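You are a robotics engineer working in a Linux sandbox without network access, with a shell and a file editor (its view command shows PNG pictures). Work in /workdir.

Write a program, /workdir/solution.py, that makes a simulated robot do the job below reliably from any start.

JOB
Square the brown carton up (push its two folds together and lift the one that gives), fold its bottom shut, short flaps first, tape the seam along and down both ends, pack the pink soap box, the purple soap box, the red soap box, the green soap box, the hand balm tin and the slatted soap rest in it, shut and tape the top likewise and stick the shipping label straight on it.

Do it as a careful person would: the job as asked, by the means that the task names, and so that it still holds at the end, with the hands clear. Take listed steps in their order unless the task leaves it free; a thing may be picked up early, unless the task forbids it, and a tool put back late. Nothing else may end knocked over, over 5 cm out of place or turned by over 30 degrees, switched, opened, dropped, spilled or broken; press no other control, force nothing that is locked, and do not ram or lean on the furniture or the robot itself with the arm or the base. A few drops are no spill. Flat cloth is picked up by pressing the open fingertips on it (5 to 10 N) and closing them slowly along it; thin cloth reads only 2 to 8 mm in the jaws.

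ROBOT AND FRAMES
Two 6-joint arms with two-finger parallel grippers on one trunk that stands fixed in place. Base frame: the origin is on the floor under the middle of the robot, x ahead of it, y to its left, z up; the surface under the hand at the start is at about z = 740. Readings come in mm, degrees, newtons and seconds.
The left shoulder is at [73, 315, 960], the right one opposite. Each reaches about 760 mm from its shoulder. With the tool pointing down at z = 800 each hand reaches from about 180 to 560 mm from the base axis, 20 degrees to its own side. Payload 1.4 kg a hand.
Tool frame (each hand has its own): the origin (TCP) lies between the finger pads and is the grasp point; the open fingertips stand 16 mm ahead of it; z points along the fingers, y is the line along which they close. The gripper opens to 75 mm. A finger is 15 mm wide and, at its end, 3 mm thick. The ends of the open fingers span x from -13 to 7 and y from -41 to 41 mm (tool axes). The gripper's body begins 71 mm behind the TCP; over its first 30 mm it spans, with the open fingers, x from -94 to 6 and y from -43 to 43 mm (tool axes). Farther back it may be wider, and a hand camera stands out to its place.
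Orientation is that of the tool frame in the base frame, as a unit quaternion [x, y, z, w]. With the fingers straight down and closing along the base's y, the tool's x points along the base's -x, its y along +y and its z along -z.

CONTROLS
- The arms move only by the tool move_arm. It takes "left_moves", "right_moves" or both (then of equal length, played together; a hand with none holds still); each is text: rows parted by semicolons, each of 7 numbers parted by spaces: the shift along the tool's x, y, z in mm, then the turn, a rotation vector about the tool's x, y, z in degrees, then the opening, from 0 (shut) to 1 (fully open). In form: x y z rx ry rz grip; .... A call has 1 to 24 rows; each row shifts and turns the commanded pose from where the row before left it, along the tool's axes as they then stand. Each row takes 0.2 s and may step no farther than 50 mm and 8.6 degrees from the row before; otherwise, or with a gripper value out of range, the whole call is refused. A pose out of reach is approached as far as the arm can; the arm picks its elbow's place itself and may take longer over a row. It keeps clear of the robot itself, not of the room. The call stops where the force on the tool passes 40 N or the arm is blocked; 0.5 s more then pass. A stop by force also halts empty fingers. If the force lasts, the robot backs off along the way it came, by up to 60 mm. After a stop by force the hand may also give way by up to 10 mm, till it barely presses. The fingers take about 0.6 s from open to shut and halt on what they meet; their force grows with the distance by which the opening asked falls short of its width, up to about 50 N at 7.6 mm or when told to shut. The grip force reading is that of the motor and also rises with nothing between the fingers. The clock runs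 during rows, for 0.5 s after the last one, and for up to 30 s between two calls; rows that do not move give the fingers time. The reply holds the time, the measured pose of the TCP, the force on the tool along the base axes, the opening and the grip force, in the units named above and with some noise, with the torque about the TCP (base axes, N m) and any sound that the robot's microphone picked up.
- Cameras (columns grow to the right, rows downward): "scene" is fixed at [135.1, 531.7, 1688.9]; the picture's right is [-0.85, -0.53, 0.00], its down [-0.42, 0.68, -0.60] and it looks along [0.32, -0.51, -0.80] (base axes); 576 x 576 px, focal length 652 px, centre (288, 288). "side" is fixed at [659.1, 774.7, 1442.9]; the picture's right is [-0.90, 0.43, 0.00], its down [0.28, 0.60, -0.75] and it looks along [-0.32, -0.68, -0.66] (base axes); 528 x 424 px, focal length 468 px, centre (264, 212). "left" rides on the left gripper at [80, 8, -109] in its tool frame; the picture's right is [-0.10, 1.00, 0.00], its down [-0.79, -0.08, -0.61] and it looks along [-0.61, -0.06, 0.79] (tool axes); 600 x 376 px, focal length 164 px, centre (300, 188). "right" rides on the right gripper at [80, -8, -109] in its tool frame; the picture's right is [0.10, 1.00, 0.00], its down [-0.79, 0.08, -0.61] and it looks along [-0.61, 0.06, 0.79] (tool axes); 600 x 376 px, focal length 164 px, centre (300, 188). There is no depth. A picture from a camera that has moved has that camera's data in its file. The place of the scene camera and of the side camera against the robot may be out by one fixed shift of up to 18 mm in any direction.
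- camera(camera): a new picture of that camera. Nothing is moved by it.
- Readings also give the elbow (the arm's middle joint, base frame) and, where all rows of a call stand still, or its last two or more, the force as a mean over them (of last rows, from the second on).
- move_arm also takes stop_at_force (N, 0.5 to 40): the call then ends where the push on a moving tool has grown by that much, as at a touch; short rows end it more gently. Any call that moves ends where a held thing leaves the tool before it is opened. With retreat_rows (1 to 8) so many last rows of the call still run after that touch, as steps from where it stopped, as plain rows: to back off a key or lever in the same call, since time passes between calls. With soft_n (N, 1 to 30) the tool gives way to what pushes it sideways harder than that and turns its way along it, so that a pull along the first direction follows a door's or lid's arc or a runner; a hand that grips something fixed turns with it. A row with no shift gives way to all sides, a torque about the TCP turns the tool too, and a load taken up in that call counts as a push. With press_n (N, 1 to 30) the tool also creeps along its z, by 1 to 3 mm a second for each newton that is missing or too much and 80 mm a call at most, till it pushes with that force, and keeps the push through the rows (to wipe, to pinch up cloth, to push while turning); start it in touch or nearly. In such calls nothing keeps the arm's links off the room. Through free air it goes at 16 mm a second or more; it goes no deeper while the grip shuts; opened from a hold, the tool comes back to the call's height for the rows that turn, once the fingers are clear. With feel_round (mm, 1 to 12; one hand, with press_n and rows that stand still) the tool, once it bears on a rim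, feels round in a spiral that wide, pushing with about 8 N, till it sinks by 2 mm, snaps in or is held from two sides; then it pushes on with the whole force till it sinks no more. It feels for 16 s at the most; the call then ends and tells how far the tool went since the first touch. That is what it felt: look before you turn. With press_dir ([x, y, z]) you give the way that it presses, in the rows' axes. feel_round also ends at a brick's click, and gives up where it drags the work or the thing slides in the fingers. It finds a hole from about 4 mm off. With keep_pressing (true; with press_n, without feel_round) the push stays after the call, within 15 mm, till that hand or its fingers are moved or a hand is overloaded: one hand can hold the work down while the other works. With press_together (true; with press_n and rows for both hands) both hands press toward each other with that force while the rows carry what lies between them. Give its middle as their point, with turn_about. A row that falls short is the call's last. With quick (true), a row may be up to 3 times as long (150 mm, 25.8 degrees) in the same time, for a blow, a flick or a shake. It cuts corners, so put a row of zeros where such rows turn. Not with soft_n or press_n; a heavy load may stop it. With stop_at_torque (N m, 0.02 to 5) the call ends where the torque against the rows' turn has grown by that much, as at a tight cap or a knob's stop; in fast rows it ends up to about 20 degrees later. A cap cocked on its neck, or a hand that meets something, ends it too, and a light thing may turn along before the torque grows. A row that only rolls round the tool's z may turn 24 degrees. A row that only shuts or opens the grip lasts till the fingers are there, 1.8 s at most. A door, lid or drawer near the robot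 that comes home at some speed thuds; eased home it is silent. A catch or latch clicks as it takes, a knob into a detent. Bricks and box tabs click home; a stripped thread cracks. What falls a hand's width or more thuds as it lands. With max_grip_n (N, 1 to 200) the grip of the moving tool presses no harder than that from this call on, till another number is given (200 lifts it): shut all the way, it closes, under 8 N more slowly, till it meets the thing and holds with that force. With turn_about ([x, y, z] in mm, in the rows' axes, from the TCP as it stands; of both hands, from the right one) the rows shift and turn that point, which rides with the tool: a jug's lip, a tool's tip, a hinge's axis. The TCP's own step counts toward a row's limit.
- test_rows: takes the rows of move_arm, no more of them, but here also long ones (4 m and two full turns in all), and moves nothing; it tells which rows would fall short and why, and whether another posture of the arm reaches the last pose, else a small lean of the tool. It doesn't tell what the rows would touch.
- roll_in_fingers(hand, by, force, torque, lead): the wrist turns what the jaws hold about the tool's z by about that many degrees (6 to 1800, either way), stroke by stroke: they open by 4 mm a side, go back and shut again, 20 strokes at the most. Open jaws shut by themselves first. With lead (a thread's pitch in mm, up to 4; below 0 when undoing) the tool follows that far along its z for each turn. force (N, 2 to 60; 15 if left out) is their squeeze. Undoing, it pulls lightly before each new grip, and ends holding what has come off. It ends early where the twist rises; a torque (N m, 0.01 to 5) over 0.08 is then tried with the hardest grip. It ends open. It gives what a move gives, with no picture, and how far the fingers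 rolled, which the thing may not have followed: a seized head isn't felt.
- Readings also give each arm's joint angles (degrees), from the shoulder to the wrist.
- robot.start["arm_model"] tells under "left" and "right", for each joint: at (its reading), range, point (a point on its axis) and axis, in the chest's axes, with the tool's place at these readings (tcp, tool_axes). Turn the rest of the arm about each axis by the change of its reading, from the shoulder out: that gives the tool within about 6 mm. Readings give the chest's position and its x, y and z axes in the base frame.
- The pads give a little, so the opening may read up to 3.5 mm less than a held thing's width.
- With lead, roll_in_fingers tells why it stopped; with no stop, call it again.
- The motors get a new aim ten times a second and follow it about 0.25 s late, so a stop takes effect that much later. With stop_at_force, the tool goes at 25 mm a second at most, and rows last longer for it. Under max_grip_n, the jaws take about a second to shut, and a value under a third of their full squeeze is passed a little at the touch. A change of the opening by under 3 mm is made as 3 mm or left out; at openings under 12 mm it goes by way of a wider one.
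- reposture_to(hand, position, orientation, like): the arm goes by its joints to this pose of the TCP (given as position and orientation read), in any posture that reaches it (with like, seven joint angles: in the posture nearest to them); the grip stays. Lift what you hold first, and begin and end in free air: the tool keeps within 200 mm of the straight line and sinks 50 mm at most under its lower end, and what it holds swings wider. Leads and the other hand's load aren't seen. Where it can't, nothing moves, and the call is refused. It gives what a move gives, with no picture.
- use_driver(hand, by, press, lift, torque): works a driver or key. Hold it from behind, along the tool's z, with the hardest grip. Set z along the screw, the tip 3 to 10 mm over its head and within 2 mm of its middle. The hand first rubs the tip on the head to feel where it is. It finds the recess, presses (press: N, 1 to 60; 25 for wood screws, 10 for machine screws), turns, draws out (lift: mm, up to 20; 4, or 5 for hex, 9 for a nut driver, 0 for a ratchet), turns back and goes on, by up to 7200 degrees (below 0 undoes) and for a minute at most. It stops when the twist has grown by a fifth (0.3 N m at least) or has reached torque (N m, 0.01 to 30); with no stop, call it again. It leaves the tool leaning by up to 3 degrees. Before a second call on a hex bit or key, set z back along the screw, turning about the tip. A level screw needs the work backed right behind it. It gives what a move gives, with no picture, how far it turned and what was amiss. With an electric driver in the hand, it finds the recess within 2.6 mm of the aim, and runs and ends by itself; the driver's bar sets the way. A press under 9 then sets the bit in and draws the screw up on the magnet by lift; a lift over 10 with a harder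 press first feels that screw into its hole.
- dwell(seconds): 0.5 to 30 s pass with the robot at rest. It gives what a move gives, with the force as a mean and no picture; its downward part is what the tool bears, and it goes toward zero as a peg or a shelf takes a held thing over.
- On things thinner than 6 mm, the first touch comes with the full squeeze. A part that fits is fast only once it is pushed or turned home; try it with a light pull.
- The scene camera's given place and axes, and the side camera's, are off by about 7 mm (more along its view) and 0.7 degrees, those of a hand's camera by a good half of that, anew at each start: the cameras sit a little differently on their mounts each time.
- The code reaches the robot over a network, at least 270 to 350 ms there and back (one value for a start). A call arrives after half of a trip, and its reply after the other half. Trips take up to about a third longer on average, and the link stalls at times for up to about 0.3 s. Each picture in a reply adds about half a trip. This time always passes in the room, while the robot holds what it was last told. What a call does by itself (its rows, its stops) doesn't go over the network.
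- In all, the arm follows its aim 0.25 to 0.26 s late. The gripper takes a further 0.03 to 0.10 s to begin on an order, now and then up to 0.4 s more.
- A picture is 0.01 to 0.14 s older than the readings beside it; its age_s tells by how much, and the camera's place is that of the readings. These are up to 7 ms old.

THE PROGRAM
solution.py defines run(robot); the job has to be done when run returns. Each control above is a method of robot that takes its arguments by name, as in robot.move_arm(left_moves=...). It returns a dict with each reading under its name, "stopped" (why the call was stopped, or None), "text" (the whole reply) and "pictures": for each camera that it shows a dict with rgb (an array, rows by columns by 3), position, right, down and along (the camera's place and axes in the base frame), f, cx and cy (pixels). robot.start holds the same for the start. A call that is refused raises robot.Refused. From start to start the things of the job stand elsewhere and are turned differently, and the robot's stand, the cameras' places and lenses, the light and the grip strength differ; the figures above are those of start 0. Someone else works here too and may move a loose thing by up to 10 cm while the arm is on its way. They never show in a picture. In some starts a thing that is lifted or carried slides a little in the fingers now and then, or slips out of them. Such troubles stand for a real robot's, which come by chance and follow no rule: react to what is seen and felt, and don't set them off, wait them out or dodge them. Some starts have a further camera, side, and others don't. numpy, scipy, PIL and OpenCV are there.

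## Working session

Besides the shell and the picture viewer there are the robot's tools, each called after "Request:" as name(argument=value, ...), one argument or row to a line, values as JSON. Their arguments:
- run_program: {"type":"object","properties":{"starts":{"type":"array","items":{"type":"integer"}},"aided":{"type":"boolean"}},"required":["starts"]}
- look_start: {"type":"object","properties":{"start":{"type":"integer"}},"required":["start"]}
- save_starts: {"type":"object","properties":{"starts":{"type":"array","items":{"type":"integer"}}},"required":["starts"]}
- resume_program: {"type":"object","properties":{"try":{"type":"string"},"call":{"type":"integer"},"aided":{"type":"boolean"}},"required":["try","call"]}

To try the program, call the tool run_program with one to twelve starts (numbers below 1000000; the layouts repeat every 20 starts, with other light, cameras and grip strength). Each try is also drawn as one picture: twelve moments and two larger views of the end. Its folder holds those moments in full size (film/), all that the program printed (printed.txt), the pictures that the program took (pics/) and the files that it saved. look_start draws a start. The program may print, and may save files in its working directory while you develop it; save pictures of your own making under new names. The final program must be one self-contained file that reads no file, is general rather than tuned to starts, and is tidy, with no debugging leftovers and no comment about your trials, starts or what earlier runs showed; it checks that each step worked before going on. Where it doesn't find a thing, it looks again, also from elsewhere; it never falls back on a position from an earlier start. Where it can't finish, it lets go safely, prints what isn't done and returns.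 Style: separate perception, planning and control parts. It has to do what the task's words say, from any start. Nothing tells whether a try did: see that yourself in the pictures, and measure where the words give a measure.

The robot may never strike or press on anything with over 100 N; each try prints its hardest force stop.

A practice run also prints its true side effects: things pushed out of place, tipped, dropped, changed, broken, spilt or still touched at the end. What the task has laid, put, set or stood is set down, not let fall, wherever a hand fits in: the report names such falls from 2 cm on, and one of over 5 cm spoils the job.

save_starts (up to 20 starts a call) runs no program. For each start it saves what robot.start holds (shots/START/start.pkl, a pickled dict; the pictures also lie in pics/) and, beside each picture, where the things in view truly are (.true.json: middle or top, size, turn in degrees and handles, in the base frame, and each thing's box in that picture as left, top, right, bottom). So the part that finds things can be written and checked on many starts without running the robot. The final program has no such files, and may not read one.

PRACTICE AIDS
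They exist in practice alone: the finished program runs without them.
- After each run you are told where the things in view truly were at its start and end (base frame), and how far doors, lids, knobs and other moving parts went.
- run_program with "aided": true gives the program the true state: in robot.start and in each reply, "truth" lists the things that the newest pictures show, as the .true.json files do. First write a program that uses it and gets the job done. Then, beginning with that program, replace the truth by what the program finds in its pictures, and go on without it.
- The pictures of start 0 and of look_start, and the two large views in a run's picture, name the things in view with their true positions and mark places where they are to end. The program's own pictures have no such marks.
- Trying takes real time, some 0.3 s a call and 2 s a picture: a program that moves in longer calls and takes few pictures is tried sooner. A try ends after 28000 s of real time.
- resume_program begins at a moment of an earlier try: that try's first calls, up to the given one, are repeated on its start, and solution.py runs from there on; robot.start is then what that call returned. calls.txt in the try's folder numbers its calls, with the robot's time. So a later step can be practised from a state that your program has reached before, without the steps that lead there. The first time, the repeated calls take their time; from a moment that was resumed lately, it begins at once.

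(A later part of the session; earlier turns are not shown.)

```bash
cd /workdir; ls; wc -l src/*; cat mk
```

```text
__pycache__
base.py
dev
dry.py
exp.py
exp0.py
kin.py
lg
lib1.py
mk
old
pics
rs
runs
sh
shots
solution.py
src
start0
tmp
tools.py
  104 src/a_geometry.py
  156 src/b_arm.py
  168 src/c_things.py
  268 src/d_vision.py
  123 src/e_find.py
   54 src/f_plan.py
  276 src/g_poses.py
  102 src/h_arms.py
   96 src/i_cell.py
  231 src/j_steps.py
   95 src/y_dev.py
 1673 total
#!/bin/bash
# ./mk [python line]: dev build;  ./mk final: the program alone
cd /workdir
if [ "$1" = final ]; then cat src/[a-x]_*.py | grep -v '#DEV' > solution.py; else (cat src/[a-x]_*.py src/y_dev.py; echo "$1") > solution.py; fi
python3 -m py_compile solution.py
```

```bash
cd /workdir; cat src/a_* src/b_*
```

```text
import functools
import itertools
import math

import cv2
import numpy as np
from scipy.spatial.distance import cdist
from scipy.spatial.transform import Rotation

# --------------------------------------------------------------------------------------
# Geometry (mm, degrees, newtons; base frame unless said otherwise)
# --------------------------------------------------------------------------------------
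X, Y, Z = np.eye(3)
SIDE = {"left": 1, "right": -1}
HANDS = tuple(SIDE)


def vec(*v):
    return np.array(v, float)


def unit(v):
    return np.asarray(v, float) / np.linalg.norm(v)


def sin(deg):
    return math.sin(math.radians(deg))


def cos(deg):
    return math.cos(math.radians(deg))


def wrap(deg, period=360.0):
    return (deg + period / 2) % period - period / 2


def rot(axis, deg):
    """The turn about a unit axis."""
    return cv2.Rodrigues(axis * math.radians(deg))[0]


def rotvec(R):
    return np.degrees(Rotation.from_matrix(R).as_rotvec())


def from_rotvec(v):
    return cv2.Rodrigues(np.radians(np.asarray(v, float)))[0]


def heading(v):
    return math.degrees(math.atan2(v[1], v[0]))


def cross_matrix(v):
    return np.array([[0, -v[2], v[1]], [v[2], 0, -v[0]], [-v[1], v[0], 0]], float)


DOWN = np.diag([-1.0, 1.0, -1.0])


class Pose:
    """A rigid placement. pose @ other chains two of them, pose(x, y, z) places a point."""

    def __init__(self, p=(0, 0, 0), R=None):
        self.p = np.array(p, float)
        self.R = np.eye(3) if R is None else np.array(R, float)

    def __matmul__(self, other):
        return Pose(self.p + self.R @ other.p, self.R @ other.R)

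    def __call__(self, *point):
        return self.apply(vec(*point))

    def apply(self, points):
        return np.asarray(points, float) @ self.R.T + self.p

    def inv(self):
        return Pose(-self.R.T @ self.p, self.R.T)

    def shifted(self, by):
        return Pose(self.p + by, self.R)

    def turned(self, R, about):
        return Pose(about + R @ (self.p - about), R @ self.R)

    def toward(self, other, part):
        turn = from_rotvec(rotvec(self.R.T @ other.R) * part)
        return Pose(self.p + (other.p - self.p) * part, self.R @ turn)

    @property
    def yaw(self):
        return heading(self.R[:, 0])


def upright(p, yaw):
    return Pose(p, rot(Z, yaw))


def apart(a, b, reach=150.0):
    """About how far a point within reach of the origin moves between two poses."""
    return np.linalg.norm(a.p - b.p) + reach * math.radians(np.linalg.norm(rotvec(a.R.T @ b.R)))


# --------------------------------------------------------------------------------------
# The arms' build
# --------------------------------------------------------------------------------------
SHOULDER_OUT, UPPER_ARM, FOREARM, FOREARM_RISE, WRIST_LINK = 20.0, 264.0, 245.0, 60.0, 74.0
TCP_FROM_WRIST = vec(44, 0, 166)
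HAND_MASS_CENTRE = vec(-40, 0, -100)
FINGERTIP = 16.0
FULL_OPENING = 75.0
# azimuth, shoulder, elbow, wrist pitch, wrist swing, roll
JOINT_LOW = vec(-140, -88, 2, -86, -88, -118)
JOINT_HIGH = vec(140, 118, 175, 86, 88, 118)
JOINT_STIFFNESS = vec(300, 300, 300, 15, 14, 11)  # N m per radian
WRIST_SAG = vec(0, 0, 0, 0.0037, 0.0037, 0)  # degrees per mm of the hand's lever
TOOL_AT_ZERO = np.array([[0, 0, 1], [0, 1, 0], [-1, 0, 0]], float)


def other(hand):
    return HANDS[1 - HANDS.index(hand)]


def arm_base(hand):
    return vec(60, 300 * SIDE[hand], 960)


def joints_for(hand, pose, longer=0.0):
    """The joint angles that give this tool pose, or None beyond the arm's length."""
    wrist = pose.apply(-TCP_FROM_WRIST) - arm_base(hand)
    azimuth = heading(wrist)
    R = rot(Z, -azimuth) @ pose.R
    swing = np.degrees(np.arcsin(max(-1, min(1, R[1, 2]))))
    pitch = heading((R[0, 2], -R[2, 2]))
    out = math.hypot(*wrist[:2]) - SHOULDER_OUT - longer - WRIST_LINK * cos(pitch)
    up = wrist[2] + WRIST_LINK * sin(pitch)
    fore, span = math.hypot(FOREARM, FOREARM_RISE), math.hypot(out, up)
    if not 40 < span < UPPER_ARM + fore - 3:
        return None
    bend = math.acos((UPPER_ARM ** 2 + span ** 2 - fore ** 2) / (2 * UPPER_ARM * span))
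    upper = heading((out, up)) + math.degrees(bend)
    lower = heading((out - UPPER_ARM * cos(upper), up - UPPER_ARM * sin(upper)))
    lower -= heading((FOREARM, FOREARM_RISE))
    roll = heading(((rot(Y, pitch) @ rot(Z, swing) @ TOOL_AT_ZERO).T @ R)[:, 0])
    return vec(azimuth, 90 - upper, upper - lower, pitch + lower, swing, roll)


def arm_chain(hand, q, longer=0.0):
    """The tool pose, and a point and the direction of each joint's axis."""
    p, R = arm_base(hand), np.eye(3)
    links = (((0, 0, 0), Z, q[0]), ((SHOULDER_OUT + longer, 0, 0), Y, q[1] - 90), ((UPPER_ARM, 0, 0), Y, q[2]),
             ((FOREARM, 0, FOREARM_RISE), Y, q[3]), ((WRIST_LINK, 0, 0), Z, q[4]), ((0, 0, 0), X, q[5]))
    points, axes = np.empty((2, 6, 3))
    for i, (offset, axis, angle) in enumerate(links):
        p, R = p + R @ offset, R @ rot(axis, angle)
        points[i], axes[i] = p, R @ axis
    R = R @ TOOL_AT_ZERO
    return Pose(p + R @ TCP_FROM_WRIST, R), points, axes


def joint_torques(points, axes, force, at):
    """The torque (N mm) that a force at a point puts on each joint."""
    return ((at - points) @ cross_matrix(force) * axes).sum(axis=1)


class Arm:
    """An arm as it truly stands. Its readings are off by small errors that calibration finds:
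    six joint offsets, the tool's shift in a middling pose, the base's tilt, the length, the camera's mount."""

    SPREAD = vec(0.3, 0.4, 0.4, 2.2, 2.2, 2.8, 2.5, 2.5, 5, 0.3, 0.3, 1, 3.5, 3.5, 8, 0.3, 0.3, 0.3)

    def __init__(self, hand, given_mount, errors=None):
        self.hand, self.given_mount = hand, given_mount
        self.errors = np.zeros(len(self.SPREAD)) if errors is None else errors
        side = SIDE[hand]
        usual = vec(0, 0.45, 0, 0, 0, 0, 0.5, -1.5 * side, -3.8, 0.2 * side, -0.5, -2.5, 0, 0, 0, 0, 0, 0)
        self.offsets, shift, tilt, (self.longer,), mount = np.split(usual + self.errors, (6, 9, 11, 12))
        self.mount = given_mount @ Pose(mount[:3], from_rotvec(mount[3:]))
        middling = Pose((380, 300 * side, 850), DOWN)
        drift = arm_chain(hand, joints_for(hand, middling) + self.offsets)[0].p - middling.p
        self.stand = Pose(shift - drift).turned(from_rotvec((*tilt, 0)), arm_base(hand))
        self.unstand = self.stand.inv()

    def _slack(self, q):
        pose, points, axes = arm_chain(self.hand, q)
        return self.offsets + WRIST_SAG * joint_torques(points, axes, -Z, pose.apply(HAND_MASS_CENTRE))

    def at(self, q):
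        """Where the tool truly is at these joint readings."""
        return self.stand @ arm_chain(self.hand, q + self._slack(q), self.longer)[0]

    def joints(self, pose):
        """The joint readings at which the tool truly has this pose, or None beyond the arm's length."""
        q = joints_for(self.hand, self.unstand @ pose, self.longer)
        return None if q is None else q - self._slack(q)

    def true(self, read):
        q = joints_for(self.hand, read)
        return read if q is None else self.at(q)

    def to_read(self, pose):
        q = self.joints(pose)
        return pose if q is None else arm_chain(self.hand, np.clip(q, JOINT_LOW, JOINT_HIGH))[0]

    def margin(self, pose):
        """Degrees left to the nearest joint stop; below zero where the pose is out of reach."""
        q = self.joints(pose)
        return -99.0 if q is None else min((q - JOINT_LOW).min(), (JOINT_HIGH - q).min())


def under_load(hand, pose, *loads):
    """What to aim at so that the soft arm rests at pose while it exerts loads: (force, point)."""
    q = joints_for(hand, pose)
    if q is None:
        return pose
    _, points, axes = arm_chain(hand, q)
    torque = sum(joint_torques(points, axes, force, at) for force, at in loads) / 1000
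    return arm_chain(hand, q + np.degrees(torque / JOINT_STIFFNESS))[0]


def tip_pose(point, R, tip=(0, 0, FINGERTIP)):
    """The tool pose that puts the middle between the fingertips, or another spot of the tool, at this point."""
    return Pose(point - R @ tip, R)


@functools.cache
def hand_balls(opening):
    """Balls (x, y, z, radius) in the tool frame that cover a hand; the first three cover its camera."""
    balls = [(82, 0, -112, 20), (45, 0, -109, 9), (15, 0, -109, 9), (-44, 0, -120, 33), (-44, 0, -160, 36)]
    balls += [(x, y, -86, 18) for x in (-79, -56, -32, -9) for y in (-28, 0, 28)]
    for side in (1, -1):
        for x, y, z, r in ((2, 1.5, 13, 3), (-7, 1.5, 13, 3), (1, 3, 0, 6), (-11, 3, 0, 6), (-2, 6, -20, 9),
                           (-22, 6, -20, 9), (-5, 11, -44, 13), (-32, 11, -44, 13), (-8, 12, -62, 13),
                           (-45, 12, -62, 13), (-82, 10, -64, 12)):
            balls.append((x, side * (opening / 2 + y), z, r))
    return np.array(balls, float)


def placed(pose, balls):
    balls = np.reshape(balls, (-1, 4))
    return np.c_[pose.apply(balls[:, :3]), balls[:, 3]]


def arm_balls(hand, pose, opening):
    """Balls in the base frame that cover the hand, the wrist and the forearm."""
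    balls = placed(pose, hand_balls(round(opening)))
    q = joints_for(hand, pose)
    if q is None:
        return balls
    _, points, axes = arm_chain(hand, q)
    wrist = [(*(points[4] + 54 * axes[4]), 33), (*points[3], 48), (*points[2], 55)]
    fore = [(*(points[2] + (points[3] - points[2]) * part), 42) for part in (0.25, 0.5, 0.75)]
    return np.vstack([balls, wrist, fore])


def ball_gap(a, b):
    return (cdist(a[:, :3], b[:, :3]) - a[:, None, 3] - b[None, :, 3]).min()
```

```bash
cd /workdir; cat src/c_*
```

```text
# --------------------------------------------------------------------------------------
# The things of the job
# --------------------------------------------------------------------------------------
TABLE = 740.0
SHEET_LEAN = 32.0


class Solid:
    """A box, or a drum round its z axis. stuff says how it looks; without stuff it only hides and hinders."""

    def __init__(self, pose, size, stuff=None, drum=False):
        self.pose, self.size, self.stuff, self.drum = pose, np.array(size, float), stuff, drum


class Solids:
    """Several solids, stacked for quick questions."""

    def __init__(self, solids):
        self.R = np.array([s.pose.R for s in solids])
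        self.p = np.array([s.pose.p for s in solids])
        self.half = np.array([s.size for s in solids]) / 2
        self.drums = np.array([s.drum for s in solids])

    def gaps(self, balls):
        """The distance from each solid to the nearest ball."""
        local = np.abs((balls[None, :, :3] - self.p[:, None]) @ self.R)
        local[self.drums, :, :2] = np.linalg.norm(local[self.drums, :, :2], axis=2, keepdims=True) * (1, 0)
        beyond = local - self.half[:, None]
        distance = np.linalg.norm(np.maximum(beyond, 0), axis=2) + np.minimum(beyond.max(axis=2), 0)
        return (distance - balls[:, 3]).min(axis=1)

    def gap(self, balls):
        return self.gaps(balls).min()

    def hits(self, origin, rays):
        """How far along each ray (in ray lengths) each solid is met."""
        start = (origin - self.p)[:, None] @ self.R
        ahead = rays[None] @ self.R + 1e-9
        a, b = (-self.half[:, None] - start) / ahead, (self.half[:, None] - start) / ahead
        near, far = np.minimum(a, b).max(axis=2), np.maximum(a, b).min(axis=2)
        return np.where((near < far) & (near > 0), near, np.inf)


class Room:
    """What stands where: the solids and the pose of each thing, by name."""

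    def __init__(self):
        self.poses = {}
        self.solids = {"table": [Solid(Pose((500, 0, TABLE - 50)), (1400, 2400, 100))],
                       "robot": [Solid(Pose((20, 0, 800)), (268, 760, 116)), Solid(Pose((0, 0, 1200)), (60, 60, 700))]
                       + [Solid(Pose(arm_base(hand) - 60 * Z), (110, 110, 120), drum=True) for hand in HANDS]}

    def put(self, name, pose, solids=None):
        self.poses[name] = pose
        self.solids[name] = SHAPES[name](pose) if solids is None else solids

    def remove(self, name):
        self.solids.pop(name, None)

    def without(self, *names):
        return [solid for name, solids in self.solids.items() if name not in names for solid in solids]

    def obstacles(self, *but):
        return Solids(self.without(*but))


# The carton's own frame lies in the middle of the squared tube: x across the seam, y along it, z through it.
CARD = 3.5
HALF_WIDTH, HALF_LENGTH, FLAP = 81.7, 111.7, 80.0  # to the middle of the card
LONG_HINGE, SHORT_HINGE = 50.5, 46.5
NEAR, FAR, RIGHT, LEFT = range(4)  # the long flaps at -x and +x, the short ones at -y and +y
OPEN, SHUT = (0, 0, 0, 0), (90, 90, 90, 90)
ON_FLAPS, ON_BOTTOM = LONG_HINGE + FLAP + 0.5, LONG_HINGE + CARD / 2  # height of the middle as it stands
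FLAT_SHEAR = 2.0
FOLD_LEFT, FOLD_RIGHT = 110.0, -270.0  # of the flat carton, from the middle of the wall that lies lowest


def carton_solids(middle, upper=OPEN, lower=OPEN, shear=90.0):
    across = vec(sin(shear), -cos(shear), 0) * (HALF_WIDTH - CARD / 2)
    first = -X * (HALF_WIDTH - CARD / 2)
    along = Y * (HALF_LENGTH - CARD / 2)
    walls = ((first, 180), (first + 2 * across, 0), (first + across - along, shear + 180), (first + across + along, shear))
    solids = []
    for i, (centre, facing) in enumerate(walls):
        length, hinge = (2 * HALF_LENGTH, LONG_HINGE) if i < 2 else (2 * HALF_WIDTH, SHORT_HINGE)
        wall = middle @ upright(centre, facing) @ Pose(X * CARD / 2)
        solids.append(Solid(wall, (CARD, length, 2 * hinge), "card"))
        for end, angle in ((1, upper[i]), (-1, lower[i])):
            flap = wall @ Pose(end * hinge * Z, rot(Y, -end * angle)) @ Pose(end * FLAP / 2 * Z)
            solids.append(Solid(flap, (CARD, length - 9, FLAP), "card"))
    return solids


def lying_carton(place, shear=FLAT_SHEAR):
    """The carton on a long wall, an open end toward the robot; place is under the middle of that wall."""
    return carton_solids(place @ Pose(Z * (HALF_WIDTH + CARD / 2), np.c_[Z, Y, -X]), shear=shear)


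class Carton:
    """The standing carton: its place on the table, whether it stands on open flaps, and how its upper flaps lie."""

    def __init__(self, place, on_flaps, flaps=OPEN):
        self.place, self.on_flaps, self.flaps = place, on_flaps, tuple(flaps)
        self.middle = ON_FLAPS if on_flaps else ON_BOTTOM
        self.long_hinge, self.short_hinge = self.middle + LONG_HINGE, self.middle + SHORT_HINGE
        self.top = self.long_hinge + CARD / 2

    def at(self, place=None, flaps=None):
        return Carton(place or self.place, self.on_flaps, self.flaps if flaps is None else flaps)

    def flap(self, which, angle):
        """An upper flap's frame: origin in the middle of its crease, x out of its outer face, z toward its edge."""
        out, height = (HALF_WIDTH, self.long_hinge) if which in (NEAR, FAR) else (HALF_LENGTH, self.short_hinge)
        return self.place @ upright(height * Z, (180, 0, -90, 90)[which]) @ Pose(out * X, rot(Y, -angle))

    def solids(self):
        return carton_solids(self.place.shifted(Z * self.middle), self.flaps, OPEN if self.on_flaps else SHUT)


def resting(size, stuff):
    return lambda place: [Solid(place @ Pose(Z * size[2] / 2), size, stuff)]


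# The gun's frame: origin in the handle, x toward the head, z along the roller's axle (up where it lies).
BOARD = 11.0
GUN_HALF, GUN_WEIGHT, GUN_MASS_CENTRE = 29.0, 4.8, vec(124, 10, 0)
ROLL, ROLL_RADIUS = vec(130, 25.5, 0), 53.0
ROLLER, ROLLER_RADIUS = vec(232, -31.5, 0), 14.0
HANDLE_WIDTH = 24.0


def gun_solids(gun):
    return [Solid(gun @ Pose((6.5, 0, 0)), (127, HANDLE_WIDTH, 28), "red"),
            Solid(gun @ Pose(ROLL), (2 * ROLL_RADIUS, 2 * ROLL_RADIUS, 52), "tape", drum=True),
            Solid(gun @ Pose(ROLL + 26 * Z), (74, 74, 3), "red", drum=True),
            Solid(gun @ Pose((215, -24, 0)), (62, 44, 56))]


# The label's frame: origin in its middle, x along it, into the feeder.
LABEL_SIZE, FEEDER_HEIGHT = vec(114, 76, 0.3), 75.0


def feeder_solids(label):
    return [Solid(label, LABEL_SIZE, "white"),
            Solid(label @ Pose((30, 0, -FEEDER_HEIGHT / 2 - 0.5)), (110, 120, FEEDER_HEIGHT), "dark")]


# The goods, in the order of packing. Each one's frame lies under its middle, with x along it.
SOAP, TIN, REST = (82, 54, 31), (49, 49, 24), (90, 52, 19)
GOODS = {"pink soap box": SOAP, "purple soap box": SOAP, "red soap box": SOAP, "green soap box": SOAP,
         "hand balm tin": TIN, "slatted soap rest": REST}


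def tin_solids(place):
    return [Solid(place @ Pose(Z * (TIN[2] - 1)), (45, 45, 2), "white", drum=True),
            Solid(place @ Pose(Z * (TIN[2] / 2 - 1)), (TIN[0], TIN[1], TIN[2] - 2), drum=True)]


def rest_solids(place):
    return [Solid(place @ Pose((x, 0, REST[2] - 2.5)), (10, REST[1], 5), "slats") for x in range(-40, 41, 16)]


SHAPES = {name: resting(SOAP, name.split()[0]) for name in GOODS if "box" in name}
SHAPES.update({"hand balm tin": tin_solids, "slatted soap rest": rest_solids, "carton": lying_carton,
               "goods board": resting((330, 170, BOARD), "wood"), "tool board": resting((320, 250, BOARD), "wood"),
               "gun": gun_solids, "feeder": feeder_solids})
```

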